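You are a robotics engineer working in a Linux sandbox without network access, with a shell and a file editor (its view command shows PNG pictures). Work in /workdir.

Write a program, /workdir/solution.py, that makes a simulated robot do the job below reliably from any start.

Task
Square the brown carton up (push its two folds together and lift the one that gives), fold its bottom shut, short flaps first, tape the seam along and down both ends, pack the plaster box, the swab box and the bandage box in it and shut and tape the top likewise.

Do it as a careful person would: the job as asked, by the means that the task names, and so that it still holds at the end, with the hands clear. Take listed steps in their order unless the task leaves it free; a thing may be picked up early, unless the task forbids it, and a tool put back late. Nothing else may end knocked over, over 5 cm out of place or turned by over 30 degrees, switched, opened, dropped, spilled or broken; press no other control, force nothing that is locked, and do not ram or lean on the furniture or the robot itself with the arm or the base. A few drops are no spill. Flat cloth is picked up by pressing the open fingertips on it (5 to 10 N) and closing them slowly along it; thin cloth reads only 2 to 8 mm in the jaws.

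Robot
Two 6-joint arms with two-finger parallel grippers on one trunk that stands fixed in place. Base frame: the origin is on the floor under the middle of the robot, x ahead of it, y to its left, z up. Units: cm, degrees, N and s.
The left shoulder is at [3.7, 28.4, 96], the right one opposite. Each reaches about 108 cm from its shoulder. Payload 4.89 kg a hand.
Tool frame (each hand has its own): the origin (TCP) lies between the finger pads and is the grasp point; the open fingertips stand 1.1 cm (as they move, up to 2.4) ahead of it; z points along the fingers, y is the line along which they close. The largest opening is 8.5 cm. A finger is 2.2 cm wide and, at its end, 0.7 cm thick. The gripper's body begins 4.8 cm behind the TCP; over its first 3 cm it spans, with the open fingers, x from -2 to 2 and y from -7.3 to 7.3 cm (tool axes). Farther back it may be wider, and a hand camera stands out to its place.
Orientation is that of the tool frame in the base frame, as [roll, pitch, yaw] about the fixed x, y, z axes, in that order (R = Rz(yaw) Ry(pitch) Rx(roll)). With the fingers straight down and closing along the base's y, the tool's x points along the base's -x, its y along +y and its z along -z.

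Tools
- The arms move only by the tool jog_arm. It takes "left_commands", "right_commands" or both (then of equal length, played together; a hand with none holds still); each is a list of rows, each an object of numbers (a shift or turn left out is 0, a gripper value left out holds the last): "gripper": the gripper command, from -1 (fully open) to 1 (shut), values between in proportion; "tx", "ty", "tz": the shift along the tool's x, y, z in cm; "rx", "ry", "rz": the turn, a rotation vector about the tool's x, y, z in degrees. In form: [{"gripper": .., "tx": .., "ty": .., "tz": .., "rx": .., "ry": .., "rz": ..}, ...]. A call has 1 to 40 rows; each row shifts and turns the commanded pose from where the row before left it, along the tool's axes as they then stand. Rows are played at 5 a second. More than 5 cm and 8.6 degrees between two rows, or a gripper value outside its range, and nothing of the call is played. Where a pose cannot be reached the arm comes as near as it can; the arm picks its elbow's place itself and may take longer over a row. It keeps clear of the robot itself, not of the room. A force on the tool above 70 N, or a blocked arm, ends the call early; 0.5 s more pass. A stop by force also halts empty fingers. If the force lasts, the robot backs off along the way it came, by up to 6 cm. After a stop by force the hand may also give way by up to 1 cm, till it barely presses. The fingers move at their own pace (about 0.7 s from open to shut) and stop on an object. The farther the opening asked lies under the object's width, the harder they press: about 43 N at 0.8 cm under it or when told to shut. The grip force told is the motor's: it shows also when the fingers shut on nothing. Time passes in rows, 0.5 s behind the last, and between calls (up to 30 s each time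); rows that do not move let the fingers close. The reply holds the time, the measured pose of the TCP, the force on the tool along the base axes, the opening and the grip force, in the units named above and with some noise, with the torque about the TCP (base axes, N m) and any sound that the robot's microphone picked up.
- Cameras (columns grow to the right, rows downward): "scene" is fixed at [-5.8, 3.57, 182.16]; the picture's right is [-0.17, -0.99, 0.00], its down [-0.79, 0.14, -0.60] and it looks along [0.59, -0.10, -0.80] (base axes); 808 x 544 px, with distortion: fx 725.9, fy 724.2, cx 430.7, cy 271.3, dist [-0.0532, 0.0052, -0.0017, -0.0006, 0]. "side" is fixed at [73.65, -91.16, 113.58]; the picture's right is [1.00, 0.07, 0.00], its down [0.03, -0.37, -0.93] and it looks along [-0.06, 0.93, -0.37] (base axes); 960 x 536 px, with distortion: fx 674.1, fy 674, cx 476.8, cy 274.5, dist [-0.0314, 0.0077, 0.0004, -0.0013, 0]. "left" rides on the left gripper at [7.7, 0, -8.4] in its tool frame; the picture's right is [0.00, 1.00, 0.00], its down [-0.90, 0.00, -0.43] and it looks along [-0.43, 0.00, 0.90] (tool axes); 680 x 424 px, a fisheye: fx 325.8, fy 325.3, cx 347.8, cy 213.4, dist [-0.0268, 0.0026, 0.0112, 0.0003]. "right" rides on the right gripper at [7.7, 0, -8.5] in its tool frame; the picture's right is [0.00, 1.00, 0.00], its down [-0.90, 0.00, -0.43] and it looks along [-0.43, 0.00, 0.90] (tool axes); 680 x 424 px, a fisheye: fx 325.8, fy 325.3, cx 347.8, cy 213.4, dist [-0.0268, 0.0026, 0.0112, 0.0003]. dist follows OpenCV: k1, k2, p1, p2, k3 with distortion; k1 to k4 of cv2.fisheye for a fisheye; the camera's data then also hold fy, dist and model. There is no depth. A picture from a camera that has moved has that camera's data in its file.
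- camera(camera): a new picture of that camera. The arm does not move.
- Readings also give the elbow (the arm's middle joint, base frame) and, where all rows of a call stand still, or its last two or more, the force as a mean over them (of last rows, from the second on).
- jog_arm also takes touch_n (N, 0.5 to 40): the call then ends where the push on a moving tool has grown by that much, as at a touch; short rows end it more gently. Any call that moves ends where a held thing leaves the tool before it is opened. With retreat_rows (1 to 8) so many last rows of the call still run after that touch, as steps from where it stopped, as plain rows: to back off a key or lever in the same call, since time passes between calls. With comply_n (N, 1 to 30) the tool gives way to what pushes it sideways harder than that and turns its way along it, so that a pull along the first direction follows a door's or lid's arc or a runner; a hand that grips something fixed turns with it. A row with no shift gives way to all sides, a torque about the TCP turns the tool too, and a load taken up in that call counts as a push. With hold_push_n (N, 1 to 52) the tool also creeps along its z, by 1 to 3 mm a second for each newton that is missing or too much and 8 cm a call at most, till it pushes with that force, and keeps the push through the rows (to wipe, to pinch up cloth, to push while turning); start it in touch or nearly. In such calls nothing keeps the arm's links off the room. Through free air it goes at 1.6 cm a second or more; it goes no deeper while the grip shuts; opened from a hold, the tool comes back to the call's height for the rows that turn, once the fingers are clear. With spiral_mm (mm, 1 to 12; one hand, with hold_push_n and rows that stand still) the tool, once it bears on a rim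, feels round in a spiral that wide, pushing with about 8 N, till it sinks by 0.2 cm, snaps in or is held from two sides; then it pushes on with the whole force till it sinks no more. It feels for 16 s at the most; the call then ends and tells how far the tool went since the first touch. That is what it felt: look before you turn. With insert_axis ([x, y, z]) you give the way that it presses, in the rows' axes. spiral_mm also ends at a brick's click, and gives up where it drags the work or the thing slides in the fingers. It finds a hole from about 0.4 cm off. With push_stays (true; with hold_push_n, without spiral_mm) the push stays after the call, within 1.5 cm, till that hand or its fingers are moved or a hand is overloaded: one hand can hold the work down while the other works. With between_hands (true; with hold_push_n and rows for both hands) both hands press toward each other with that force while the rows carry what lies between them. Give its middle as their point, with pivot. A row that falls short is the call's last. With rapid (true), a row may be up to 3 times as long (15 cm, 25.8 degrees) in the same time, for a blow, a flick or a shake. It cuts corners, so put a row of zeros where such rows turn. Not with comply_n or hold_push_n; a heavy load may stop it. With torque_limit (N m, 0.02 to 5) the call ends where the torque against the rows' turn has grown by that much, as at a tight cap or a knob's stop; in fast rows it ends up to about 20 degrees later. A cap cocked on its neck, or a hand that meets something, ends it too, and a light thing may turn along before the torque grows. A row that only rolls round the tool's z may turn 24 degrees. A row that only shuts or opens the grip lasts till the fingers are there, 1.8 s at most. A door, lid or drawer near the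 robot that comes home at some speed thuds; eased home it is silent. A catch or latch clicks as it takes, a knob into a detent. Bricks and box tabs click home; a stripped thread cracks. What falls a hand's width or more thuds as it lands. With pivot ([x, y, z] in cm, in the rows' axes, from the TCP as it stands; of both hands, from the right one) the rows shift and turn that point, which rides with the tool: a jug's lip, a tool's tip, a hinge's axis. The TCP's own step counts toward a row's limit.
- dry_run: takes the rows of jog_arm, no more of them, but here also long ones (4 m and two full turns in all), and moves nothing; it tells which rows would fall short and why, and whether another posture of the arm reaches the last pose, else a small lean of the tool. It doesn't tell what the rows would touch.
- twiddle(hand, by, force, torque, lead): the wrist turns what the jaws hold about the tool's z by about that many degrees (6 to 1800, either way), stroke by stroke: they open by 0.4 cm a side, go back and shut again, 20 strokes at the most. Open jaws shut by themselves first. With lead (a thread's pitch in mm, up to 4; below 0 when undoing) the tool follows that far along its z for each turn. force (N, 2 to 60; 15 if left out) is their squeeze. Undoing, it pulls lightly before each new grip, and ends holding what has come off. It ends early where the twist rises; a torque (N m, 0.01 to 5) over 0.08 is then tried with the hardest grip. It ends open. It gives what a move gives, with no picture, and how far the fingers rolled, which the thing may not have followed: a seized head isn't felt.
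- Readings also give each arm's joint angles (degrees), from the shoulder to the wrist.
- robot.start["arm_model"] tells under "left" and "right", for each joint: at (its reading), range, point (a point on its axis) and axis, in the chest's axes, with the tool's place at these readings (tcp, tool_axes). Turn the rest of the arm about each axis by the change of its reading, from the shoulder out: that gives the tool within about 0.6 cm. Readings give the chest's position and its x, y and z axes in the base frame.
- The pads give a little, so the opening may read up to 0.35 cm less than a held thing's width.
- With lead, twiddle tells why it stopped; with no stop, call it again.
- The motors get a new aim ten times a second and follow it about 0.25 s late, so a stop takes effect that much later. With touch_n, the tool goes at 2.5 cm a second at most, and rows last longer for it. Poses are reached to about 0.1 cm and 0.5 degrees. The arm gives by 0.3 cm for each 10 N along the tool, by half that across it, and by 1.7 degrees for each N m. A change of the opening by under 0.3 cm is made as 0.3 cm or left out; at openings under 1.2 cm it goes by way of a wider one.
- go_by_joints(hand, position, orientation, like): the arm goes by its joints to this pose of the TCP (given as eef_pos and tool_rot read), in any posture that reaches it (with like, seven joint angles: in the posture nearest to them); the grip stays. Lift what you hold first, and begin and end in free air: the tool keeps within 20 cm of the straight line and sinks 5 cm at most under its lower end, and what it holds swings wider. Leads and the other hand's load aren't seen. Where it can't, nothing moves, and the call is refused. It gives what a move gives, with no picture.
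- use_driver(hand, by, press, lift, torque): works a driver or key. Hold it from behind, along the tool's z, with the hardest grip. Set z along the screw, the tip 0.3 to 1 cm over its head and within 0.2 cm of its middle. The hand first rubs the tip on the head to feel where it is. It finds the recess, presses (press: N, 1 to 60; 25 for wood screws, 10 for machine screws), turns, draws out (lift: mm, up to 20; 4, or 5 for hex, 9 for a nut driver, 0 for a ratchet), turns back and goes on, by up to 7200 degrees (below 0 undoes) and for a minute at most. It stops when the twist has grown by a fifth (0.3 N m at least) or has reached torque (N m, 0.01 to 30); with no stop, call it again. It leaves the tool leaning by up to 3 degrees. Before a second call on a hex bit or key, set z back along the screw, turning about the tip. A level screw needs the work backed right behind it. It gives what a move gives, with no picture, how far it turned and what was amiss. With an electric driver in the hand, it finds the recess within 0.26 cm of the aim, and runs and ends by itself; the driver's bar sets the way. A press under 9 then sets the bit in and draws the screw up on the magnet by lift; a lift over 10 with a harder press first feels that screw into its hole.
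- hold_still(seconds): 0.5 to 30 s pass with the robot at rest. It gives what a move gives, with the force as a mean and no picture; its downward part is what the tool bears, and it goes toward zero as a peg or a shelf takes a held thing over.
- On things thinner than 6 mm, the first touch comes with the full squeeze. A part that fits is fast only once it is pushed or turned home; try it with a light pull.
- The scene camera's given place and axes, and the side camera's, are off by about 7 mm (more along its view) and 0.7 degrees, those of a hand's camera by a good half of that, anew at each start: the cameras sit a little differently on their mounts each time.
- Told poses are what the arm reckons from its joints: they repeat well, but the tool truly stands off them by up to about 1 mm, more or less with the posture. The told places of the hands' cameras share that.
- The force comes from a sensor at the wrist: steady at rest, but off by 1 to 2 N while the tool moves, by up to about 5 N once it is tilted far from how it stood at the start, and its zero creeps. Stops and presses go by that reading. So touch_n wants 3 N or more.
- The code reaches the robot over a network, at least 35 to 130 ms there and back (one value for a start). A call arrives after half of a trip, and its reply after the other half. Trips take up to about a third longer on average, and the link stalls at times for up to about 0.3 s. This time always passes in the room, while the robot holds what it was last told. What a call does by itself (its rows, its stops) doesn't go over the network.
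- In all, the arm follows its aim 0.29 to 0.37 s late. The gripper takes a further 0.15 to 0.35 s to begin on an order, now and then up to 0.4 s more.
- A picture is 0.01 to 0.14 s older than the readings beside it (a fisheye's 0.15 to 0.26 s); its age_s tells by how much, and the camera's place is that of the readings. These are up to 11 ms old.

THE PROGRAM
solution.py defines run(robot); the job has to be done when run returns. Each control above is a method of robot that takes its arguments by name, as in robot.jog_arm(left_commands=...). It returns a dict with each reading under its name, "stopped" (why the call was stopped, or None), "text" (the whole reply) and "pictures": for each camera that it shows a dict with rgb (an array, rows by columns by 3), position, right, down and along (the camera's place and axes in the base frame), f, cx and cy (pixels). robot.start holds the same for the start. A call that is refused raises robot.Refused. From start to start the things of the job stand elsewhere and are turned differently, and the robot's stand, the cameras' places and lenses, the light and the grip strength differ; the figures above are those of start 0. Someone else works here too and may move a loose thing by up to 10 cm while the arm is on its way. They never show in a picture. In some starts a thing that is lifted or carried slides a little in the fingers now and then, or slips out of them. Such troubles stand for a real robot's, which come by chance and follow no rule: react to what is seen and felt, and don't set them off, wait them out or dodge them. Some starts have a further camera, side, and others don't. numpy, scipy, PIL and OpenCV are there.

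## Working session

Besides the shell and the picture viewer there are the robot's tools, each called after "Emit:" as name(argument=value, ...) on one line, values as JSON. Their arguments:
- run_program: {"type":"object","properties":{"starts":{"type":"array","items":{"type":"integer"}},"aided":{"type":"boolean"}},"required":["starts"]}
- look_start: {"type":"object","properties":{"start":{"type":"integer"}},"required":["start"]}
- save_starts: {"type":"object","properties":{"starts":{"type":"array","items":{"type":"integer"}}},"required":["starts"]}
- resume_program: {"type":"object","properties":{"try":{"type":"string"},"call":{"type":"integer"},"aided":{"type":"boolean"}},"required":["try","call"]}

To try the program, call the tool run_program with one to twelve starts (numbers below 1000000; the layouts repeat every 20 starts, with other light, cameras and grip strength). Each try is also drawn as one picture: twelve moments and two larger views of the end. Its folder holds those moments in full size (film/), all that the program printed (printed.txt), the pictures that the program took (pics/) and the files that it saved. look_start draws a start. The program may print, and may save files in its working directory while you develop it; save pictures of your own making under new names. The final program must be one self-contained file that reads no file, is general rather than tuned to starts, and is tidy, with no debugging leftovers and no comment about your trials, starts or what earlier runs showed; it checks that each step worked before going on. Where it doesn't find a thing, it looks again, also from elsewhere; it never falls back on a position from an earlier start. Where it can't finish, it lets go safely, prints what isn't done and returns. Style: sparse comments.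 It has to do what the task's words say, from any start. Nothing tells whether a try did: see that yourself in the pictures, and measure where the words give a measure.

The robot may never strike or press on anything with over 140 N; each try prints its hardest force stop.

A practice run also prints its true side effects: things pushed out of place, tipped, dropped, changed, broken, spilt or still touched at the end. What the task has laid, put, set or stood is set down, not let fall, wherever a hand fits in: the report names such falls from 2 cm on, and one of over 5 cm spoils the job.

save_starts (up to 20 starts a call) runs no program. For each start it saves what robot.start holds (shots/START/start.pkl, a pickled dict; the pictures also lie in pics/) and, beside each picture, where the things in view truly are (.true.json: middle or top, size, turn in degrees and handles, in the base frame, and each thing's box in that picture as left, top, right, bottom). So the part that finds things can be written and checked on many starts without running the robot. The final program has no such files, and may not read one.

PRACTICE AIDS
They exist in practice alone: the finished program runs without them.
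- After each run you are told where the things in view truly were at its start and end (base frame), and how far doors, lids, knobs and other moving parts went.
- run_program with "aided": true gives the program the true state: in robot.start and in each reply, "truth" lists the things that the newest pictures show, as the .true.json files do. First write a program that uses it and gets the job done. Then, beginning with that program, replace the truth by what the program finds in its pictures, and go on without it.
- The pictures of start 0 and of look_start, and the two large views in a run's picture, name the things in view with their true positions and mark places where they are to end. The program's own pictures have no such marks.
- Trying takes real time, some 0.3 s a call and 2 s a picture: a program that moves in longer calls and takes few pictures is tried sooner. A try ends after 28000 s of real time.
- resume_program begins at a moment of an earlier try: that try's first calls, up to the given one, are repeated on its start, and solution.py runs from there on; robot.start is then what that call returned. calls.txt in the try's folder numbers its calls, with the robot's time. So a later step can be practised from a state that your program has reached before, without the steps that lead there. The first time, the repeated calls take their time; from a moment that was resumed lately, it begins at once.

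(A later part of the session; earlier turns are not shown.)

```bash
cd /workdir; ls runs/068_start403; wc runs/068_start403/log.txt; cut -c1-220 runs/068_start403/log.txt | tail -150
```

```text
calls.txt
film
film.png
log.txt
pics
printed.txt
solution.py
view_000.pkl
view_001.pkl
view_002.pkl
view_003.pkl
view_004.pkl
view_005.pkl
view_006.pkl
view_007.pkl
view_008.pkl
view_009.pkl
view_010.pkl
view_011.pkl
view_012.pkl
view_013.pkl
view_014.pkl
view_015.pkl
view_016.pkl
view_017.pkl
view_018.pkl
view_019.pkl
view_020.pkl
view_021.pkl
view_022.pkl
view_023.pkl
view_024.pkl
view_025.pkl
view_026.pkl
view_027.pkl
view_028.pkl
view_029.pkl
view_030.pkl
view_031.pkl
view_032.pkl
view_033.pkl
view_034.pkl
view_035.pkl
view_036.pkl
view_037.pkl
view_038.pkl
view_039.pkl
view_040.pkl
view_041.pkl
view_042.pkl
view_043.pkl
view_044.pkl
view_045.pkl
view_046.pkl
view_047.pkl
view_048.pkl
view_049.pkl
view_050.pkl
view_051.pkl
view_052.pkl
view_053.pkl
view_054.pkl
view_055.pkl
view_056.pkl
view_057.pkl
view_058.pkl
view_059.pkl
view_060.pkl
view_061.pkl
view_062.pkl
view_063.pkl
view_064.pkl
view_065.pkl
view_066.pkl
view_067.pkl
view_068.pkl
view_069.pkl
view_070.pkl
view_071.pkl
view_072.pkl
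view_073.pkl
view_074.pkl
view_075.pkl
view_076.pkl
view_077.pkl
view_078.pkl
view_079.pkl
view_080.pkl
view_081.pkl
view_082.pkl
view_083.pkl
view_084.pkl
view_085.pkl
view_086.pkl
view_087.pkl
view_088.pkl
view_089.pkl
view_090.pkl
  202  3593 17606 runs/068_start403/log.txt
SEE #21 carton at [ -6.6 -13.4] 49  [('capped', 0.57)] capped 90 
TAPE [0.39 0.39 0.41 0.39 0.41 0.4  0.4  0.41 0.41 0.41 0.42 0.41 0.42 0.42 0.41 0.42 0.42 0.42 0.41 0.42 0.42 0.42 0.41 0.41 0.41 0.41 0.41 0.4  0.4  0.4  0.41 0.41  nan  nan  nan  nan  nan]
SEE #23 carton at [ -6.7 -13.4] 49  [('capped', 0.58)] capped 90 
TAPE [0.4  0.41 0.41 0.39 0.41 0.41 0.41 0.41 0.41 0.42 0.42 0.42 0.42 0.42 0.42 0.42 0.42 0.42 0.41 0.42 0.42 0.42 0.41 0.41 0.41 0.41 0.41 0.4  0.4  0.4  0.41 0.41  nan  nan  nan  nan  nan]
push 0.44 8.8
[turned 7.1] t=335.0   | l [-14.83   1.64   8.85] F [-5.6  0.1  3.1] g 5.08 | r [11.95  0.02  9.55] F [ 9.4  0.6 -0.8] g 0.0
SEE #25 carton at [ -7.8 -14.3] 46  [('lying', 0.68), ('capped', 0.41)] lying 90 
plan turn the carton over 0.23 {'left': ((35, 0), 45), 'right': ((26, 20), 20)}
push 0.34 7.8
[turned 6.6] t=365.1   | l [-13.59   0.43   6.01] F [-5.8 -2.   0.9] g 5.08 | r [13.26 -0.23  6.89] F [7.6 0.8 3.4] g 0.0
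SEE #27 carton at [ -8.  -14.3] 48  [('open', 0.57), ('lying', 0.26)] open 90 
SEE #29 carton at [ -7.5 -14.6] 42  [('splayed', 0.58), ('open', 0.44)] splayed 90 
SEE #30 swab box at [-30.5 -13.1] -178  0.82 
SEE #30 bandage box at [-35.3  -2.2] 74  0.81 
SEE #30 plaster box at [-36.6 -23.1] 167  0.8 
SEE #31 plaster box at [-36.8 -22.8] 167  0.85 
[gripped] t=414.5   | l [-26.66  11.97   3.28] F [-0.1  0.1  0.6] g 5.44 | r [ 12.64 -12.94  34.63] F [ 1.5  1.5 -0.9] g 8.51
[set 0.05] t=433.7 stopped in row 11 (left hand): the force on the tool changed by as much as was asked; the commanded pose now lies on the row's line, as far along as the tool got  | l [3.92 0.19 3.97] F [ 0.6 -0.1  1.1
SEE #33 carton at [ -7.8 -14.6] 42  [('splayed', 0.68)] splayed 90 
PACKED 49 [ 5.06 -0.48]
SEE #34 bandage box at [-35.4  -2.1] 74  0.77 
SEE #34 swab box at [-30.6 -13.1] 2  0.77 
SEE #35 swab box at [-31.7 -12.5] 3  0.85 
SEE #36 bandage box at [-35.3  -2.1] 74  0.8 
SEE #36 swab box at [-38.2 -11.4] 2  0.81 
SEE #37 swab box at [-38.5 -11.3] 2  0.86 
[gripped] t=468.3   | l [-18.71  21.26   3.52] F [-0.4  1.   1.5] g 5.53 | r [ 12.8  -13.33  34.63] F [ 1.6  1.  -0.3] g 8.51
[set 0.09] t=484.9 stopped in row 10 (left hand): the force on the tool changed by as much as was asked; the commanded pose now lies on the row's line, as far along as the tool got  | l [-2.55  0.09  4.26] F [-1.   0.7  
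SEE #39 carton at [ -7.7 -14.4] 43  [('splayed', 0.64)] splayed 90 
PACKED 46 [-5.41  0.03]
SEE #40 bandage box at [-35.4  -2. ] 74  0.8 
SEE #41 bandage box at [-35.5  -1.8] 74  0.78 
[gripped] t=511.4   | l [-11.85  27.97   3.29] F [ 0.3 -0.1  1.2] g 5.11 | r [ 12.38 -13.49  34.63] F [ 1.6  0.8 -0.4] g 8.51
[set 3.22] t=526.5 stopped in row 3 (left hand): the force on the tool changed by as much as was asked; the commanded pose now lies on the row's line, as far along as the tool got  | l [4.52 0.02 7.2 ] F [-0.4  0.1  1. ]
SEE #43 carton at [ -7.8 -14.6] 42  [('splayed', 0.67)] splayed 90 
PACKED 55 [ 5.44 -0.05]
SEE #45 carton at [ -7.4 -14.7] 42  [('splayed', 0.58)] splayed 90 
[short flaps 3.9] t=555.0   | l [-0.31  2.78 10.28] F [-0.4  0.3  4.9] g 8.64 | r [13.59  2.37 22.47] F [ 1.9  0.6 -1.7] g 0.0
plan fold the front flap 0.3 {'right': (-1, 35, 25, -12), 'left': None}
[front flap 4.1 13.1] t=567.6   | l [-0.29  2.76 10.26] F [1.3 0.6 4.1] g 8.57 | r [ 4.28 -4.15 12.37] F [ 0.5  5.4 12.8] g 0.0
[shut -0.19] t=581.8   | l [-4.11 -0.17 11.33] F [ 2.1 -4.3 19.7] g 8.71 | r [ 6.75 -8.08 17.26] F [ 2.4  1.3 -1. ] g 0.0
SEE #47 carton at [ -7.3 -14.2] 44  [('shut', 0.54)] shut 90 
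SEE #47 carton at [ -7.3 -14.3] 44  0 seam 0 
SEE #48 red tape gun at [34.3 -1.5] 82  1.0 
plan take the gun 0.52 {'right': (1.5,), 'left': None}
SEE #49 red tape gun at [34.3 -1.6] 82  1.0 
[gun] t=605.3   | l [-4.51 -0.21 11.29] F [ 1.8 -4.3 20.4] g 8.71 | r [ 36.17 -23.79   7.89] F [ 1.5  1.1 -3.8] g 2.2
route -0.67
HELD 3.1 0.75
[gun ready] t=611.4   | l [-4.51 -0.21 11.29] F [ 1.8 -3.9 19.8] g 8.71 | r [14.36 -0.   32.  ] F [ 2.5  1.6 -4.3] g 2.2
plan hold the carton from behind -0.4 {'left': ((-30, 35), -5, 30), 'right': (-48,)}
[TROUBLE no way for the arms to hold the carton from behind] t=611.4   | l [-4.51 -0.21 11.29] F [ 1.8 -3.9 19.8] g 8.71 | r [14.36 -0.   32.  ] F [ 2.5  1.6 -4.3] g 2.2
route -0.33
[tape gun down] t=624.0   | l [-4.55 -0.16 20.34] F [ 0.7  0.3 -0.4] g 8.51 | r [ 36.13 -24.06   2.96] F [ 1.1  0.4 -1. ] g 2.2
SEE #52 carton at [ -7.2 -14.3] 43  [('shut', 0.56)] shut 90 
TAPE [ 0.23  0.04  0.03  0.03  0.04  0.01  0.01 -0.   -0.01 -0.02 -0.02 -0.01 -0.02 -0.02 -0.01 -0.01 -0.01   nan -0.03 -0.03 -0.04 -0.04 -0.03 -0.02   nan   nan -0.01 -0.01 -0.01 -0.01 -0.03 -0.02   nan
   nan   nan   nan   nan]
SEE #54 carton at [ -7.5 -13.9] 46  [('shut', 0.54)] shut 90 
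TAPE [ 0.23  0.04  0.03  0.03  0.04  0.01  0.01  0.    0.    0.    0.    0.    0.    0.    0.01  0.01  0.    0.    0.01  0.    0.    0.    0.    0.01  0.    0.    0.    0.    0.   -0.01 -0.03  0.    0.03
  0.01 -0.    0.06  0.22]
plan fold the front flap 0.59 {'right': (-1, 35, 25, -12), 'left': None}
[front flap 4.5 13.4] t=650.4   | l [-18.37  18.82  26.66] F [ 1.  -1.5 -0.1] g 8.51 | r [ 4.3  -4.3  12.37] F [ 0.1  5.3 13.2] g 0.0
[shut -0.17] t=662.9   | l [-4.16 -0.18 11.35] F [ 0.8 -1.8 20.1] g 8.64 | r [ 6.74 -8.22 17.27] F [ 1.6  1.9 -0.4] g 0.0
SEE #56 carton at [ -7.4 -14.2] 44  [('shut', 0.53)] shut 90 
SEE #56 carton at [ -7.3 -14.3] 44  0 seam 0 
SEE #57 red tape gun at [34.5 -1.4] 82  1.0 
plan take the gun 0.58 {'right': (1.5,), 'left': None}
SEE #58 red tape gun at [34.4 -1.7] 82  1.0 
[gun] t=686.3   | l [-3.97  0.15 11.34] F [ 1.3 -2.8 19.7] g 8.64 | r [ 36.32 -23.87   7.85] F [ 0.8  0.7 -2.6] g 2.2
route -0.63
HELD 3.0 0.76
[gun ready] t=692.3   | l [-3.97  0.15 11.34] F [ 0.8 -2.7 20. ] g 8.64 | r [14.6  -0.07 32.01] F [ 2.2  1.7 -3.5] g 2.2
plan hold the carton from behind -0.4 {'left': ((-30, 35), -5, 30), 'right': (-48,)}
[TROUBLE no way for the arms to hold the carton from behind] t=692.3   | l [-3.97  0.15 11.34] F [ 0.8 -2.7 20. ] g 8.64 | r [14.6  -0.07 32.01] F [ 2.2  1.7 -3.5] g 2.2
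route -0.32
[tape gun down] t=704.9 stopped in row 8 (right hand): the force on the tool changed by as much as was asked; the commanded pose now lies on the row's line, as far along as the tool got  | l [-3.88  0.18 20.42] F [ 1.1 -
SEE #61 carton at [ -7.3 -14.3] 43  [('shut', 0.56)] shut 90 
TAPE [ 0.26  0.03  0.02  0.01  0.03  0.01  0.    0.   -0.   -0.01 -0.01 -0.01 -0.02 -0.02 -0.01 -0.03 -0.02 -0.03 -0.02 -0.02 -0.02 -0.04 -0.05   nan   nan   nan -0.01 -0.01 -0.01 -0.01 -0.03 -0.02   nan
   nan   nan   nan   nan]
SEE #63 carton at [ -7.5 -14. ] 45  [('shut', 0.54)] shut 90 
TAPE [ 0.3   0.04  0.02  0.02  0.03  0.01  0.    0.    0.    0.    0.    0.    0.    0.01  0.    0.01  0.    0.    0.01  0.    0.    0.    0.    0.01  0.    0.    0.    0.    0.   -0.01 -0.03 -0.    0.02
 -0.   -0.01  0.04  0.21]
plan fold the front flap 0.54 {'right': (-1, 35, 25, -12), 'left': None}
[front flap 3.9 14.2] t=731.2   | l [-18.56  18.65  26.74] F [ 0.4 -0.7 -0.4] g 8.51 | r [ 4.37 -4.31 12.36] F [ 0.5  4.7 14. ] g 0.0
[shut -0.21] t=743.7   | l [-4.19 -0.13 11.34] F [-0.1 -2.  19.7] g 8.64 | r [ 6.79 -8.14 17.28] F [ 1.7  1.8 -0.2] g 0.0
SEE #65 carton at [ -7.2 -14.2] 44  [('shut', 0.54)] shut 90 
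SEE #65 carton at [ -7.1 -14.3] 44  0 seam 0 
SEE #66 red tape gun at [34.3 -1.7] 81  1.0 
plan take the gun 0.42 {'right': (1.5,), 'left': None}
SEE #67 red tape gun at [34.3 -2. ] 82  1.0 
[gun] t=767.1   | l [-4.25  0.23 11.33] F [-0.1 -1.7 20. ] g 8.64 | r [ 36.02 -23.6    7.82] F [ 1.3  1.  -2.4] g 2.2
route -0.57
HELD 3.2 0.77
[gun ready] t=773.0   | l [-4.25  0.23 11.33] F [-0.2 -1.8 20.4] g 8.64 | r [14.56 -0.05 31.81] F [ 2.2  1.6 -3.7] g 2.2
plan hold the carton from behind -0.45 {'left': ((-30, 35), -5, 30), 'right': (-48,)}
[TROUBLE no way for the arms to hold the carton from behind] t=773.0   | l [-4.25  0.23 11.33] F [-0.2 -1.8 20.4] g 8.64 | r [14.56 -0.05 31.81] F [ 2.2  1.6 -3.7] g 2.2
route -0.31
[tape gun down] t=785.8   | l [-4.19  0.12 20.46] F [ 1.2 -0.6  0.7] g 8.51 | r [ 36.14 -23.48   3.04] F [ 1.2  1.2 -3.1] g 2.2
SEE #70 carton at [ -7.2 -14.3] 43  [('shut', 0.57)] shut 90 
TAPE [ 0.33  0.08  0.02  0.03  0.03  0.01  0.01  0.   -0.01 -0.01 -0.01 -0.01 -0.01 -0.01 -0.01 -0.03 -0.03 -0.04 -0.03 -0.02 -0.03 -0.04 -0.04 -0.02   nan   nan -0.03 -0.01 -0.01 -0.01 -0.03 -0.05   nan
   nan   nan   nan   nan]
SEE #72 carton at [ -7.5 -14. ] 45  [('shut', 0.54)] shut 90 
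TAPE [ 0.33  0.08  0.02  0.03  0.03  0.01  0.01  0.    0.    0.    0.    0.    0.    0.    0.    0.    0.    0.    0.01  0.01  0.    0.    0.    0.01  0.    0.    0.    0.    0.   -0.01 -0.03  0.    0.03
  0.   -0.01  0.02  0.17]
plan fold the front flap 0.57 {'right': (-1, 35, 25, -12), 'left': None}
[front flap 3.6 16.1] t=812.3   | l [-18.3   18.78  26.65] F [ 0.6 -0.6  0. ] g 8.51 | r [ 4.39 -4.24 12.35] F [ 1.1  4.9 16.1] g 0.0
[shut -0.14] t=824.8   | l [-4.09 -0.05 11.37] F [ 0.3 -1.9 19.5] g 8.64 | r [ 6.79 -8.14 17.26] F [ 1.6  1.9 -1.1] g 0.0
SEE #74 carton at [ -7.2 -14.2] 44  [('shut', 0.52)] shut 90 
SEE #74 carton at [ -7.1 -14.2] 43  0 seam 0 
SEE #75 red tape gun at [34.3 -1.4] 81  1.0 
plan take the gun 0.51 {'right': (1.5,), 'left': None}
SEE #76 red tape gun at [34.2 -1.9] 81  1.0 
[gun] t=848.5   | l [-4.16  0.22 11.36] F [ 1.8 -2.2 18.5] g 8.64 | r [ 36.21 -23.37   7.83] F [ 0.5  1.  -3.1] g 2.2
route -0.59
HELD 2.8 0.76
[gun ready] t=854.5   | l [-4.16  0.22 11.35] F [ 0.5 -2.1 19.3] g 8.68 | r [14.5   0.03 31.69] F [ 2.1  1.8 -3.8] g 2.2
plan hold the carton from behind -0.4 {'left': ((-30, 35), -5, 30), 'right': (-48,)}
[TROUBLE no way for the arms to hold the carton from behind] t=854.5   | l [-4.16  0.22 11.35] F [ 0.5 -2.1 19.3] g 8.68 | r [14.5   0.03 31.69] F [ 2.1  1.8 -3.8] g 2.2
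route -0.32
[tape gun down] t=867.5 stopped in row 8 (right hand): the force on the tool changed by as much as was asked; the commanded pose now lies on the row's line, as far along as the tool got  | l [-4.16  0.26 20.47] F [ 1.2  
SEE #79 carton at [ -7.1 -14.3] 42  [('shut', 0.56)] shut 90 
TAPE [ 0.3   0.05  0.03  0.03  0.02  0.01  0.01  0.   -0.   -0.02 -0.02 -0.01 -0.02 -0.01 -0.02 -0.03 -0.02 -0.03 -0.02 -0.01 -0.01 -0.02 -0.01 -0.03   nan   nan -0.01 -0.01 -0.02 -0.01 -0.04 -0.03   nan
   nan   nan   nan   nan]
SEE #81 carton at [ -7.4 -13.9] 45  [('shut', 0.54)] shut 90 
TAPE [ 0.31  0.06  0.03  0.03  0.02  0.01  0.01  0.   -0.    0.    0.    0.    0.    0.    0.    0.    0.    0.    0.    0.    0.    0.    0.    0.    0.    0.    0.01  0.    0.   -0.01 -0.04 -0.01  0.03
 -0.01 -0.02  0.03  0.21]
plan fold the front flap 0.55 {'right': (-1, 35, 25, -12), 'left': None}
[front flap 4.8 14.4] t=894.0   | l [-18.54  18.7   26.8 ] F [ 1.1 -1.1 -0.5] g 8.51 | r [ 4.27 -4.32 12.35] F [ 0.6  6.  13.9] g 0.0
[shut -0.21] t=906.5   | l [-4.12 -0.11 11.34] F [ 0.1 -0.4 20.1] g 8.64 | r [ 6.68 -8.16 17.37] F [1.4 1.7 0.1] g 0.0
SEE #83 carton at [ -7.2 -14.2] 43  [('shut', 0.52)] shut 90 
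SEE #83 carton at [ -7.1 -14.2] 43  0 seam 0 
SEE #84 red tape gun at [34.6 -1.6] 81  1.0 
plan take the gun 0.47 {'right': (1.5,), 'left': None}
SEE #85 red tape gun at [34.5 -2. ] 81  1.0 
[gun] t=930.2   | l [-4.11  0.18 11.34] F [ 0.7 -0.7 19.4] g 8.64 | r [ 36.32 -23.81   7.89] F [ 1.   1.2 -3.4] g 2.2
route -0.56
HELD 3.0 0.76
[gun ready] t=936.2   | l [-4.11  0.18 11.34] F [ 0.8 -0.9 19.9] g 8.64 | r [14.53  0.08 31.75] F [ 2.3  1.5 -3.5] g 2.2
plan hold the carton from behind -0.43 {'left': ((-30, 35), -5, 30), 'right': (-48,)}
[TROUBLE no way for the arms to hold the carton from behind] t=936.2   | l [-4.11  0.18 11.34] F [ 0.8 -0.9 19.9] g 8.64 | r [14.53  0.08 31.75] F [ 2.3  1.5 -3.5] g 2.2
route -0.32
[tape gun down] t=949.0 stopped in row 8 (right hand): the force on the tool changed by as much as was asked; the commanded pose now lies on the row's line, as far along as the tool got  | l [-4.06  0.2  20.42] F [ 1.1 -
SEE #88 carton at [ -7.2 -14.3] 42  [('shut', 0.55)] shut 90 
TAPE [ 0.29  0.04  0.02  0.03  0.02  0.01  0.01  0.01 -0.   -0.01 -0.01 -0.01 -0.01 -0.01   nan -0.03 -0.03 -0.04 -0.04 -0.03   nan -0.03 -0.03 -0.05 -0.04   nan -0.02 -0.01 -0.02 -0.01 -0.04 -0.03   nan
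   nan   nan   nan   nan]
SEE #90 carton at [ -7.4 -14. ] 45  [('shut', 0.54)] shut 90 
TAPE [ 0.3   0.05  0.02  0.03  0.04  0.01  0.01  0.01  0.    0.    0.    0.    0.    0.    0.    0.01  0.    0.    0.01  0.    0.    0.    0.    0.    0.    0.    0.    0.    0.   -0.01 -0.03  0.    0.03
  0.01  0.    0.04  0.22]
[failed] t=962.2   | l [-18.54  18.77  26.61] F [ 1.  -1.4  0.2] g 8.51 | r [ 19.15 -18.72  26.68] F [ 2.2  1.9 -0.6] g 8.51
FAILED
```

```bash
cd /workdir; cat src/steps.py | sed -n 1,420p
```

```text
# ---------------------------------------------------------------- the job

GUN, GUN_WEIGHT = 'tape gun', 4.5
GUN_PARTS = (((12.6, 2.2, 4.3), (-8.8, -1.7)), ((10.6, 10.6, 5.8), (3.35, 0.95)), ((8, 5, 5.8), (11.5, -4)))
GUN_CORNERS = [(x + i * a / 2, y + j * b / 2, k * c) for (a, b, c), (x, y) in GUN_PARTS
               for i, j, k in itertools.product((-1, 1), (-1, 1), (0, 1))]
HUB = 3.35, 0.95, 2.9
GRASP = HANDLE @ tool((sin(41), 0, -cos(41)), -X, -4.7 * X)
GUN_BALLS = np.array([(14.2, -5, 4.4, 1.6), (14.2, -5, 1.4, 1.6), (10.2, -2, 2.9, 3), (3.4, 1, 2.9, 5.4),
                      (-4.8, -1.7, 2.9, 2.2), (-8.8, -1.7, 2.9, 2.2), (-13.3, -1.7, 2.9, 2.2)])
GUN_BALLS[:, :3] = apply(inv(GRASP), GUN_BALLS[:, :3])
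SLOTS = {'plaster box': 5, 'swab box': -5, 'bandage box': 4.5}


def up(by, T):
    return shift(0, 0, by) @ T


def on_flap(outward, angle, radius, clear=0.0, inner=False):
    """A point on a flap that is folded in by this angle, and its normal, seen from the middle of the opening."""
    hinge = LONG / 2 * outward - BOARD * Z if outward[0] else SHORT / 2 * outward
    along, face = cos(angle) * Z - sin(angle) * outward, sin(angle) * Z + cos(angle) * outward
    if inner:
        return hinge + radius * along - clear * face, -face
    return hinge + radius * along + (BOARD + clear) * face, face


def alike(A, B, period=360, within=1.2):
    return norm((A - B)[:2, 3]) < within and abs(wrap(yaw_of(A) - yaw_of(B), period)) < 5 * within


class Job:
    def __init__(self, robot):
        self.arms = Arms(robot)
        self.fixed = BODY
        self.loose, self.parts, self.places, self.homes = {}, {}, {}, {}
        self.offset, self.cast = {}, {}
        self.held, self.merits, self.picks = {}, [], {}

    # ------------------------------------------------------------ the room

    def furnish(self, L):
        """The table, the wall, its shelf and rail, and the leaflet, from the middle of the leaflet's foot."""
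        self.table = L
        self.fixed = [*BODY, block(L @ shift(0, -5, -36), (160, 50, 72)), block(L @ shift(0, 30, 50), (300, 20, 300)),
                      block(L @ shift(0, 10, 90), (150, 25, 43)), block(L @ shift(20, 16, 31), (100, 8, 3)),
                      block(L @ LEAFLET @ shift(0, 2, 15), (43, 4, 31))]

    def enter(self, name, T, *parts):
        self.places[name], self.parts[name] = T, parts or self.parts[name]
        self.loose[name] = [block(T @ shift(*middle, size[2] / 2), size) for size, middle in self.parts[name]]

    def stand(self, stance, T):
        """Notes how and where the carton stands; T lies on the table under the middle of its walls."""
        size, middle, height = STANCES[stance]
        self.stance, self.middle, self.mouth = stance, up(height, T), up(height + DEEP / 2, T)
        self.enter('carton', T, (size, middle))

    def level(self, T):
        return up(self.table[2, 3] - T[2, 3], T)

    def on_table(self, point):
        u, v, _ = apply(inv(self.table), point)
        return abs(u) < 65 and -35 < v < 18

    def others(self, *but):
        return [b for name, parts in self.loose.items() if name not in but for b in parts]

    def blocks(self, *but):
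        return self.fixed + self.others(*but)

    # ------------------------------------------------------------ moving

    def plan(self, what, paths, but=('carton',), more=(), still=None, load=None, least=-0.2):
        """Picks for each hand the best of the paths that its function gives; a hand without one stays where it is."""
        options = {}
        for hand, (path, *choices) in paths.items():
            options[hand] = [(sum(c.index(v) for c, v in zip(choices, how)) / 100, path(*how), how)
                             for how in itertools.product(*choices)]
        n = len(options[hand][0][1])
        for hand in set(HANDS) - set(options):
            options[hand] = [(0, [self.arms.pose(hand) if still is None else still] * n, None)]
        merit, self.picks = choose(options, self.blocks(*but) + list(more), load or self.arms.load, keep=20)
        note('plan', what, round(merit, 2), self.picks)
        self.merits.append(merit)
        if merit < least:
            raise NoWay('no way for the arms to ' + what)
        return {h: paths[h][0](*self.picks[h]) for h in paths}

    def travel(self, goals, **how):
        self.arms.travel(goals, self.blocks(), **how)

    def follow(self, paths, first, last=None, **how):
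        self.arms.go({h: p[first:last] for h, p in paths.items()}, **how)

    def lift(self, by, *hands):
        """Raises the hands as far as the furniture lets them, drawing them in where they would pass their reach."""
        paths = {}
        for hand in hands:
            self.arms.settle(hand)
            T = self.arms.aim[hand]
            for draw in (0, 3, 6, 9):
                poses = [shift(by * t * Z + draw * t * t * inward(hand, T)) @ T for t in np.linspace(0, 1, 6)]
                posture = Posture(hand, poses)
                if posture.slack[-1] > 0.2:
                    break
            room = posture.room(self.fixed)
            poses = poses[:np.flatnonzero(room >= min(room[0], 2))[-1] + 1]
            paths[hand] = poses[-1:] if draw == 0 else poses
        return self.arms.move(paths, step=1.5)

    def attempt(self, step, *arguments):
        """Tries a step, and takes the hands off the work if it fails."""
        try:
            step(*arguments)
            return True
        except Failed:
            probe('TROUBLE ' + str(sys.exc_info()[1]), cams=['scene'])
            self.lift(10, *HANDS)
            return False

    def pick_up(self, hand, name, load=()):
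        """Notes that a hand holds a thing, and where that came from."""
        self.homes.setdefault(name, self.places[name])
        self.held[hand] = name, inv(self.places[name]) @ self.arms.aim[hand], self.arms.gap(hand)
        self.arms.load[hand] = load
        del self.loose[name]

    def holds(self, hand):
        return hand in self.held and abs(self.arms.gap(hand) - self.held[hand][2]) < 0.6

    def let_go(self, hand, by):
        self.arms.release(self.held.pop(hand)[2] + by if hand in self.held else 8.5, hand)

    def carry(self, hand, goal):
        """Takes a held thing through free air, and tells whether it is still in the fingers."""
        try:
            self.travel({hand: goal})
        except Failed as trouble:
            if 'left the tool' not in str(trouble):
                raise
            probe('DROPPED', cams=['scene'])
        if not self.holds(hand):
            self.places[self.held[hand][0]] = self.level(shift(self.arms.aim[hand][:3, 3]))
        return self.holds(hand)

    def put_back(self, hand):
        """Sets a held thing down where it was taken, and tells whether it got there."""
        arms, (name, grasp, _) = self.arms, self.held[hand]
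        T = self.homes[name] @ grasp
        if self.holds(hand) and self.carry(hand, up(5, T)):
            arms.move({hand: up(1.2, T)}, step=2, rest=1) or arms.move({hand: up(-0.4, T)}, step=0.2, touch_n=5)
        there = self.holds(hand)
        probe(f'{name} down')
        self.let_go(hand, 3.3)
        if there:
            self.enter(name, self.homes[name])
        arms.settle(hand)
        clear = up(0.5, arms.aim[hand] @ shift(0, 0, -1.5))
        arms.move({hand: [clear, up(7.5, clear)]})
        return there

    def drag(self, hand, name, near, under, way, push):
        """Feels for a thing's top between two poses, and draws it along under the fingertips."""
        arms = self.arms
        arms.move({hand: near}, step=1, touch_n=4)
        push += float(arms.force(hand)[2])
        if arms.move({hand: under}, step=0.3, touch_n=4):
            start = arms.aim[hand]
            arms.move({hand: [start] * 5 + [up(start[2, 3] - T[2, 3], T) for T in way]}, step=0.8, rest=1,
                      hold_push_n=max(push, 5), insert_axis=(-start[2, :3]).tolist())
            self.enter(name, shift((way[-1] - near)[:3, 3] * (1, 1, 0)) @ self.places[name])
        probe(name + ' dragged')
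        self.lift(7, hand)

    def choose_place(self):
        """The spot near the table's front edge where the arms get best at the carton in all the steps to come."""
        rated, F, start = [], self.places['carton'], self.stance
        for yaw, u in itertools.product((0, -10, 10, 48), (-5, -8, -2, -11)):
            depth = (LONG * abs(sin(yaw)) + SHORT * cos(yaw)) / 2 + 1.7
            self.place, self.merits = self.table @ flat(u, depth - self.edge, 0, yaw), []
            try:
                for stance in ('standing', 'lying', 'open'):
                    self.turning(stance)
                    self.stand(stance, self.place)
                    if stance != 'lying':
                        right = self.front_flap(self.short_flaps()['left'][-1], stance == 'open')[-1]
                        self.bracing(self.back_flap(right)[-1])
                right = self.place @ shift(35, -10, 35) @ spin(X, 180)
                for name, slot in SLOTS.items():
                    self.packing(name, slot, self.places[name], BOXES[name], right)
                rated.append((min(self.merits) - len(rated) / 100, self.place))
            except NoWay:
                rated.append((len(self.merits) / 100 - 1, self.place))
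            self.stand(start, F)
            if rated[-1][0] > 0.45:
                break
        self.place = max(rated, key=lambda r: r[0])[1]
        note('PLACE', round(max(r[0] for r in rated), 2), (inv(self.table) @ self.place)[:2, 3].round(1), round(yaw_of(inv(self.table) @ self.place)))

    # ------------------------------------------------------------ looking

    def view(self, camera, reply=None):
        """A camera's picture, with the robot's own parts left out."""
        arms = self.arms
        reply = reply or arms.robot.camera(camera=camera)
        arms.last.update(reply)
        picture = reply['pictures'][camera]
        if camera in HANDS and self.offset.get(camera, (0, 0))[1] < 0.5 and arms.gap(camera) > 8:
            found = camera_offset(picture, arms.pose(camera), arms.gap(camera))
            self.offset[camera] = max(found, self.offset.get(camera, found), key=lambda f: f[1])
        view = View(picture, self.offset[camera][0] if camera in self.offset else (0, 0, 0))
        view.tone[..., 1:] -= self.cast.get(camera, 0)
        for hand in HANDS:
            y, z = arms.gap(hand) / 2, tip(arms.gap(hand))
            fingers = [(0, s * (y + a), z - b, r) for s in (-1, 1)
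                       for a, b, r in ((0.4, 0.8, 1.4), (0.6, 2.3, 1.5), (0.9, 4, 1.9), (1.2, 6, 2.5))]
            posture = Posture(hand, [arms.pose(hand)], (fingers,))
            view.hide(posture.centres[0], posture.radii)
        record(camera, reply, view)
        return view

    def look(self, targets, distance=42, slants=(35, 25, 45, 15), attempt=0):
        """Takes the hands' cameras to where they see their targets, and gives their views."""
        def pose(hand, draw, slant, toward, side):
            ray = self.table[:3, :3] @ leaning(SIGN[hand] * slant, -toward)
            side = (self.table @ spin(Z, SIGN[hand] * side))[:3, :3] @ -Y
            camera = tool(ray, side, targets[hand] - (distance + 3 * attempt) * ray)
            return [shift(draw * inward(hand, camera)) @ camera @ spin(Y, 14) @ shift(-7.7, 0, 8.45)]

        towards = ((15, 25, 5, 35), (35, 30, 40, 20), (0, 5, -5, 15))[attempt % 3]
        for draw in (0, 10, 20):
            choices = {h: (partial(pose, h, draw), slants, towards, (0, 45, -45, 90, -90)) for h in targets}
            try:
                self.travel({h: p[0] for h, p in self.plan('look', choices, but=(), least=-1).items()}, gap=8.5)
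                break
            except Failed as trouble:
                probe('TROUBLE looking ' + str(trouble))
                self.arms.grip(8.5, *targets)
                if not isinstance(trouble, NoWay):
                    break
        return [self.view(h) for h in targets]

    def survey(self):
        """Finds the table by its leaflet, and the things on it."""
        arms = self.arms
        views = [self.view(camera, arms.robot.start) for camera in arms.robot.start['pictures']]
        for attempt in range(3):
            L, score = find_leaflet(views, TABLE)
            report('leaflet', L, score)
            if score > 0.35:
                break
            arms.go({h: shift(-6, -8 * SIGN[h], 6) @ arms.aim[h] for h in HANDS}, rest=1)
            views = [self.view(camera) for camera in arms.robot.start['pictures']]
        else:
            raise Failed('cannot make out the table')
        self.furnish(L)
        targets = {h: apply(L, (SIGN[h] * 30, -16, 0)) for h in HANDS}
        views = self.look(targets, 45, (5, 15, -5))
        for hand, view in zip(HANDS, views):
            self.cast[hand] = np.median(view.tone[~view.hidden], axis=0)[1:] - np.float32(TABLE_TINT)
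            view.tone[..., 1:] -= self.cast[hand]
        self.furnish(settle_leaflet(views, L, 3)[0])
        self.edge = find_edge(views, self.table)
        report('leaflet', self.table, self.edge)
        missing = [GUN, *BOXES]
        self.places = {name: self.level(shift(targets['right' if name == GUN else 'left'])) for name in missing}
        for attempt in (1, 2, 3):
            missing = [name for name in missing if not self.spot(name, views)]
            if missing and attempt < 3:
                views = self.look(targets, 45, (5, 15, -5), attempt)
        self.stand('flat', self.table @ shift(-6, -15, 0))
        self.see('flat')

    def spot(self, name, views):
        """Finds the gun or a small box on the table; gives its pose and its size, or nothing."""
        if name == GUN:
            (T, score), size = find_gun(views, self.table[2, 3], self.on_table), None
        else:
            T, size, score = find_box(views, name, self.table[2, 3], self.on_table)
        report(name, T, score)
        if score > 0.55:
            self.enter(name, T, *(GUN_PARTS if name == GUN else [(size, (0, 0))]))
            return T, size

    def see(self, *stances, hands=HANDS, slants=(35, 25, 45, 15)):
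        """Finds the carton in one of these stances."""
        for attempt in range(3):
            views = self.look({h: up(3, self.middle)[:3, 3] for h in hands}, 42, slants, attempt)
            views += [self.view(h) for h in HANDS if h not in hands]
            if self.recognise(views, *stances, wide=attempt > 0):
                return views
        raise Failed('cannot make out the carton')

    def recognise(self, views, *stances, wide=False):
        found = [(*find_carton(views, stance, self.level(self.middle), wide), stance) for stance in stances]
        T, angle, score, stance = max(found, key=lambda f: f[2])
        report('carton', T, [(f[3], round(float(f[2]), 2)) for f in found], stance, angle)
        if score < (0.37 if alike(T, self.middle, 360, 2) else 0.42) or not self.on_table(T[:3, 3]):
            return False
        self.stand(stance, T)
        self.angle = angle
        return True

    def reach(self, name, hand, paths):
        """Takes a hand over a thing and makes sure that it is still there; gives the path and the thing's size."""
        before = None
        for attempt in range(5):
            places = {hand: up(3, self.places[name])[:3, 3]}
            views = self.look(places, 32, (10, 0, 20, -10), 0 if before else attempt)
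            for other in BOXES if name in BOXES else ():
                if other != name and other in self.loose:
                    self.spot(other, views)
            found = self.spot(name, views)
            if not found:
                continue
            poses = paths(*found)
            self.travel({hand: poses[0]})
            if before and alike(before[0], found[0], 180):
                return poses, found[1]
            before, again = found, self.spot(name, [self.view(hand)])
            if again and alike(again[0], found[0], 180):
                return poses, found[1]
        raise Failed('cannot find the ' + name)

    # ------------------------------------------------------------ squaring

    def square(self):
        for attempt in range(8):
            if self.stance == 'tube' and abs(self.angle - 90) < 9:
                return
            goal = self.roomier() if self.angle < 70 and attempt < 6 else None
            self.attempt(self.raise_walls if goal is None else partial(self.slide, goal))
            self.see('tube', 'flat')
        raise Failed('the carton does not stay square')

    def squaring(self, F, start=0, towards=(0, 8, 15), heights=(0, 0), least=-0.2):
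        """The hands' paths: the right pushes one fold up against the left, which then takes over on top."""
        sag = 1.2 * cos(start) ** 2 * (start > 0)
        arc = ((0, 0.8, 0), (8, 0.8, 0), (15, 0.7, 0), (25, 0.4, 0), (35, 0.2, 0), (47, 0.2, 0), (60, 0.2, 0),
               (70, 0.1, 0), (80, 0, 0.05), (88, 0, 0.3))
        arc = [(start, -1.5 - 0.5 * (start > 0), sag), (start, 0, sag),
               *[step for step in arc if step[0] >= start + 5 * (start > 0)]]

        def on_top(angle, slide=0.0, clear=-0.3):
            at = np.array([SHORT * cos(angle) + slide - 1, 0, 2 * BOARD + SHORT * sin(angle) + clear + heights[0]])
            return F @ press(leaning(-25), -X, fingertips(5), at, Z)

        def left():
            poses = []
            for angle, squeeze, _ in arc:
                lean = np.interp(angle, (50, 86), (8, 24))
                at = (-11 + min(squeeze, 0) - np.interp(angle, (50, 86), (0, 0.25)), 0,
                      max(BOARD, 2.2 * sin(lean) + 0.05) + heights[0])
                poses.append(F @ tool(leaning(-lean), -X, at, (-1.1, 0, tip(5))))
            return [up(6, poses[0]), *poses, shift(-F[:3, 0]) @ poses[-1],
                    on_top(88, -15, 2), on_top(88, 0, 2), on_top(88),
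                    *map(on_top, (88, 95, 102, 110, 118, 126, 133)), *[on_top(a, 0, 0) for a in (125, 115, 105)],
                    on_top(95, 0, 0.6), on_top(90, 0, 4)]

        def right(side, toward):
            poses = []
            for angle, squeeze, sink in arc:
                lean, angle = np.interp(angle, (60, 88), (18, 4)), max(angle, 2)
                at = (11 - squeeze + SHORT * cos(angle), 0, BOARD + SHORT * sin(angle) - sink + heights[1])
                corner = (-1.1 * side, 0.7 * side * np.sign(toward), tip(0))
                poses.append(F @ shift(at) @ spin(X, toward) @ tool(leaning(lean), side * X, (0, 0, 0), corner))
            return [up(6, poses[0]), *poses, *[poses[-1]] * 4, *[shift(F[:3, :3] @ (3, 0, 3)) @ poses[-1]] * 12]

        return self.plan('square the carton', {'left': (left,), 'right': (right, (-1, 1), towards)},
                         load={'left': (knuckles(5),), 'right': (knuckles(0),)}, least=least)

    def roomier(self):
        """The nearest spot where both hands get well at the carton's folds, unless it lies at one."""
        F, best = self.places['carton'], (-1, None)
        others = self.others('carton') + self.fixed[-1:]
        for u, v in sorted(itertools.product((0, -3, 3, -6, 6, -10, 10), (0, -3, 3, -6, -10, 7, -14)), key=norm):
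            goal = shift(self.table[:3, :3] @ (u, v, 0)) @ F
            points = apply(goal, list(itertools.product(range(-10, 26, 5), (-11, -5, 0, 5, 11), (1,))))
            front = apply(inv(self.table) @ goal, [(-11, 0, 0), (26, 0, 0)])[:, 1].min() + self.edge
            if (u or v) and (clearance(points[None], 2.5, others)[0] < 0 or front < 7):
                continue
            self.squaring(goal, least=-np.inf)
            merit = self.merits[-1] + 0.2 * (u == v == 0)
            if merit > best[0] + 0.05:
                best = merit, goal if u or v else None
            if merit > 0.45:
                break
        note('ROOM', None if best[1] is None else (inv(F) @ best[1])[:2, 3].round(1), round(best[0], 2))
        return best[1]

    def slide(self, goal):
        """Presses the carton flat, and draws it along under the right's fingertips."""
        def path(side, lean, toward):
            grasps = [press(leaning(lean, -toward), side * X, fingertips(5),
                            (SHORT * (cos(a) - 0.5), 0, SHORT * sin(a) + 1.4), Z)
                      for a in np.linspace(self.angle, 0, 5)]
            return [up(6, F @ grasps[0]), *(F @ grasps), goal @ grasps[-1]]

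        arms, F = self.arms, self.places['carton']
        choices = path, (-1, 1), (10, 20, 35), (0, 15, 30)
        over, *down, start, end = self.plan('slide the carton', {'right': choices})['right']
        self.travel({'right': over}, gap=5)
        push = 9 + float(arms.force('right')[2])
        arms.go({'right': [*down, start]}, step=1)
        arms.go({'right': [start] * 5 + [end]}, step=0.8, rest=2,
                hold_push_n=max(push, 5), insert_axis=(-start[2, :3]).tolist())
        probe('slid')
        self.lift(6 + SHORT * sin(self.angle), 'right')
        self.stand('tube' if self.angle else 'flat', goal)

    def raise_walls(self):
        """Pushes the carton's folds together, lifts the right one and creases the corners well past square."""
        arms, F, start = self.arms, self.places['carton'], min(self.angle, 80)
        paths = self.squaring(F, start)
        self.travel({h: p[0] for h, p in paths.items()}, gap={'left': 5, 'right': 0})
        if self.stance == 'flat':
            left, right = (self.feel_table(h, paths[h][1]) for h in HANDS)
```

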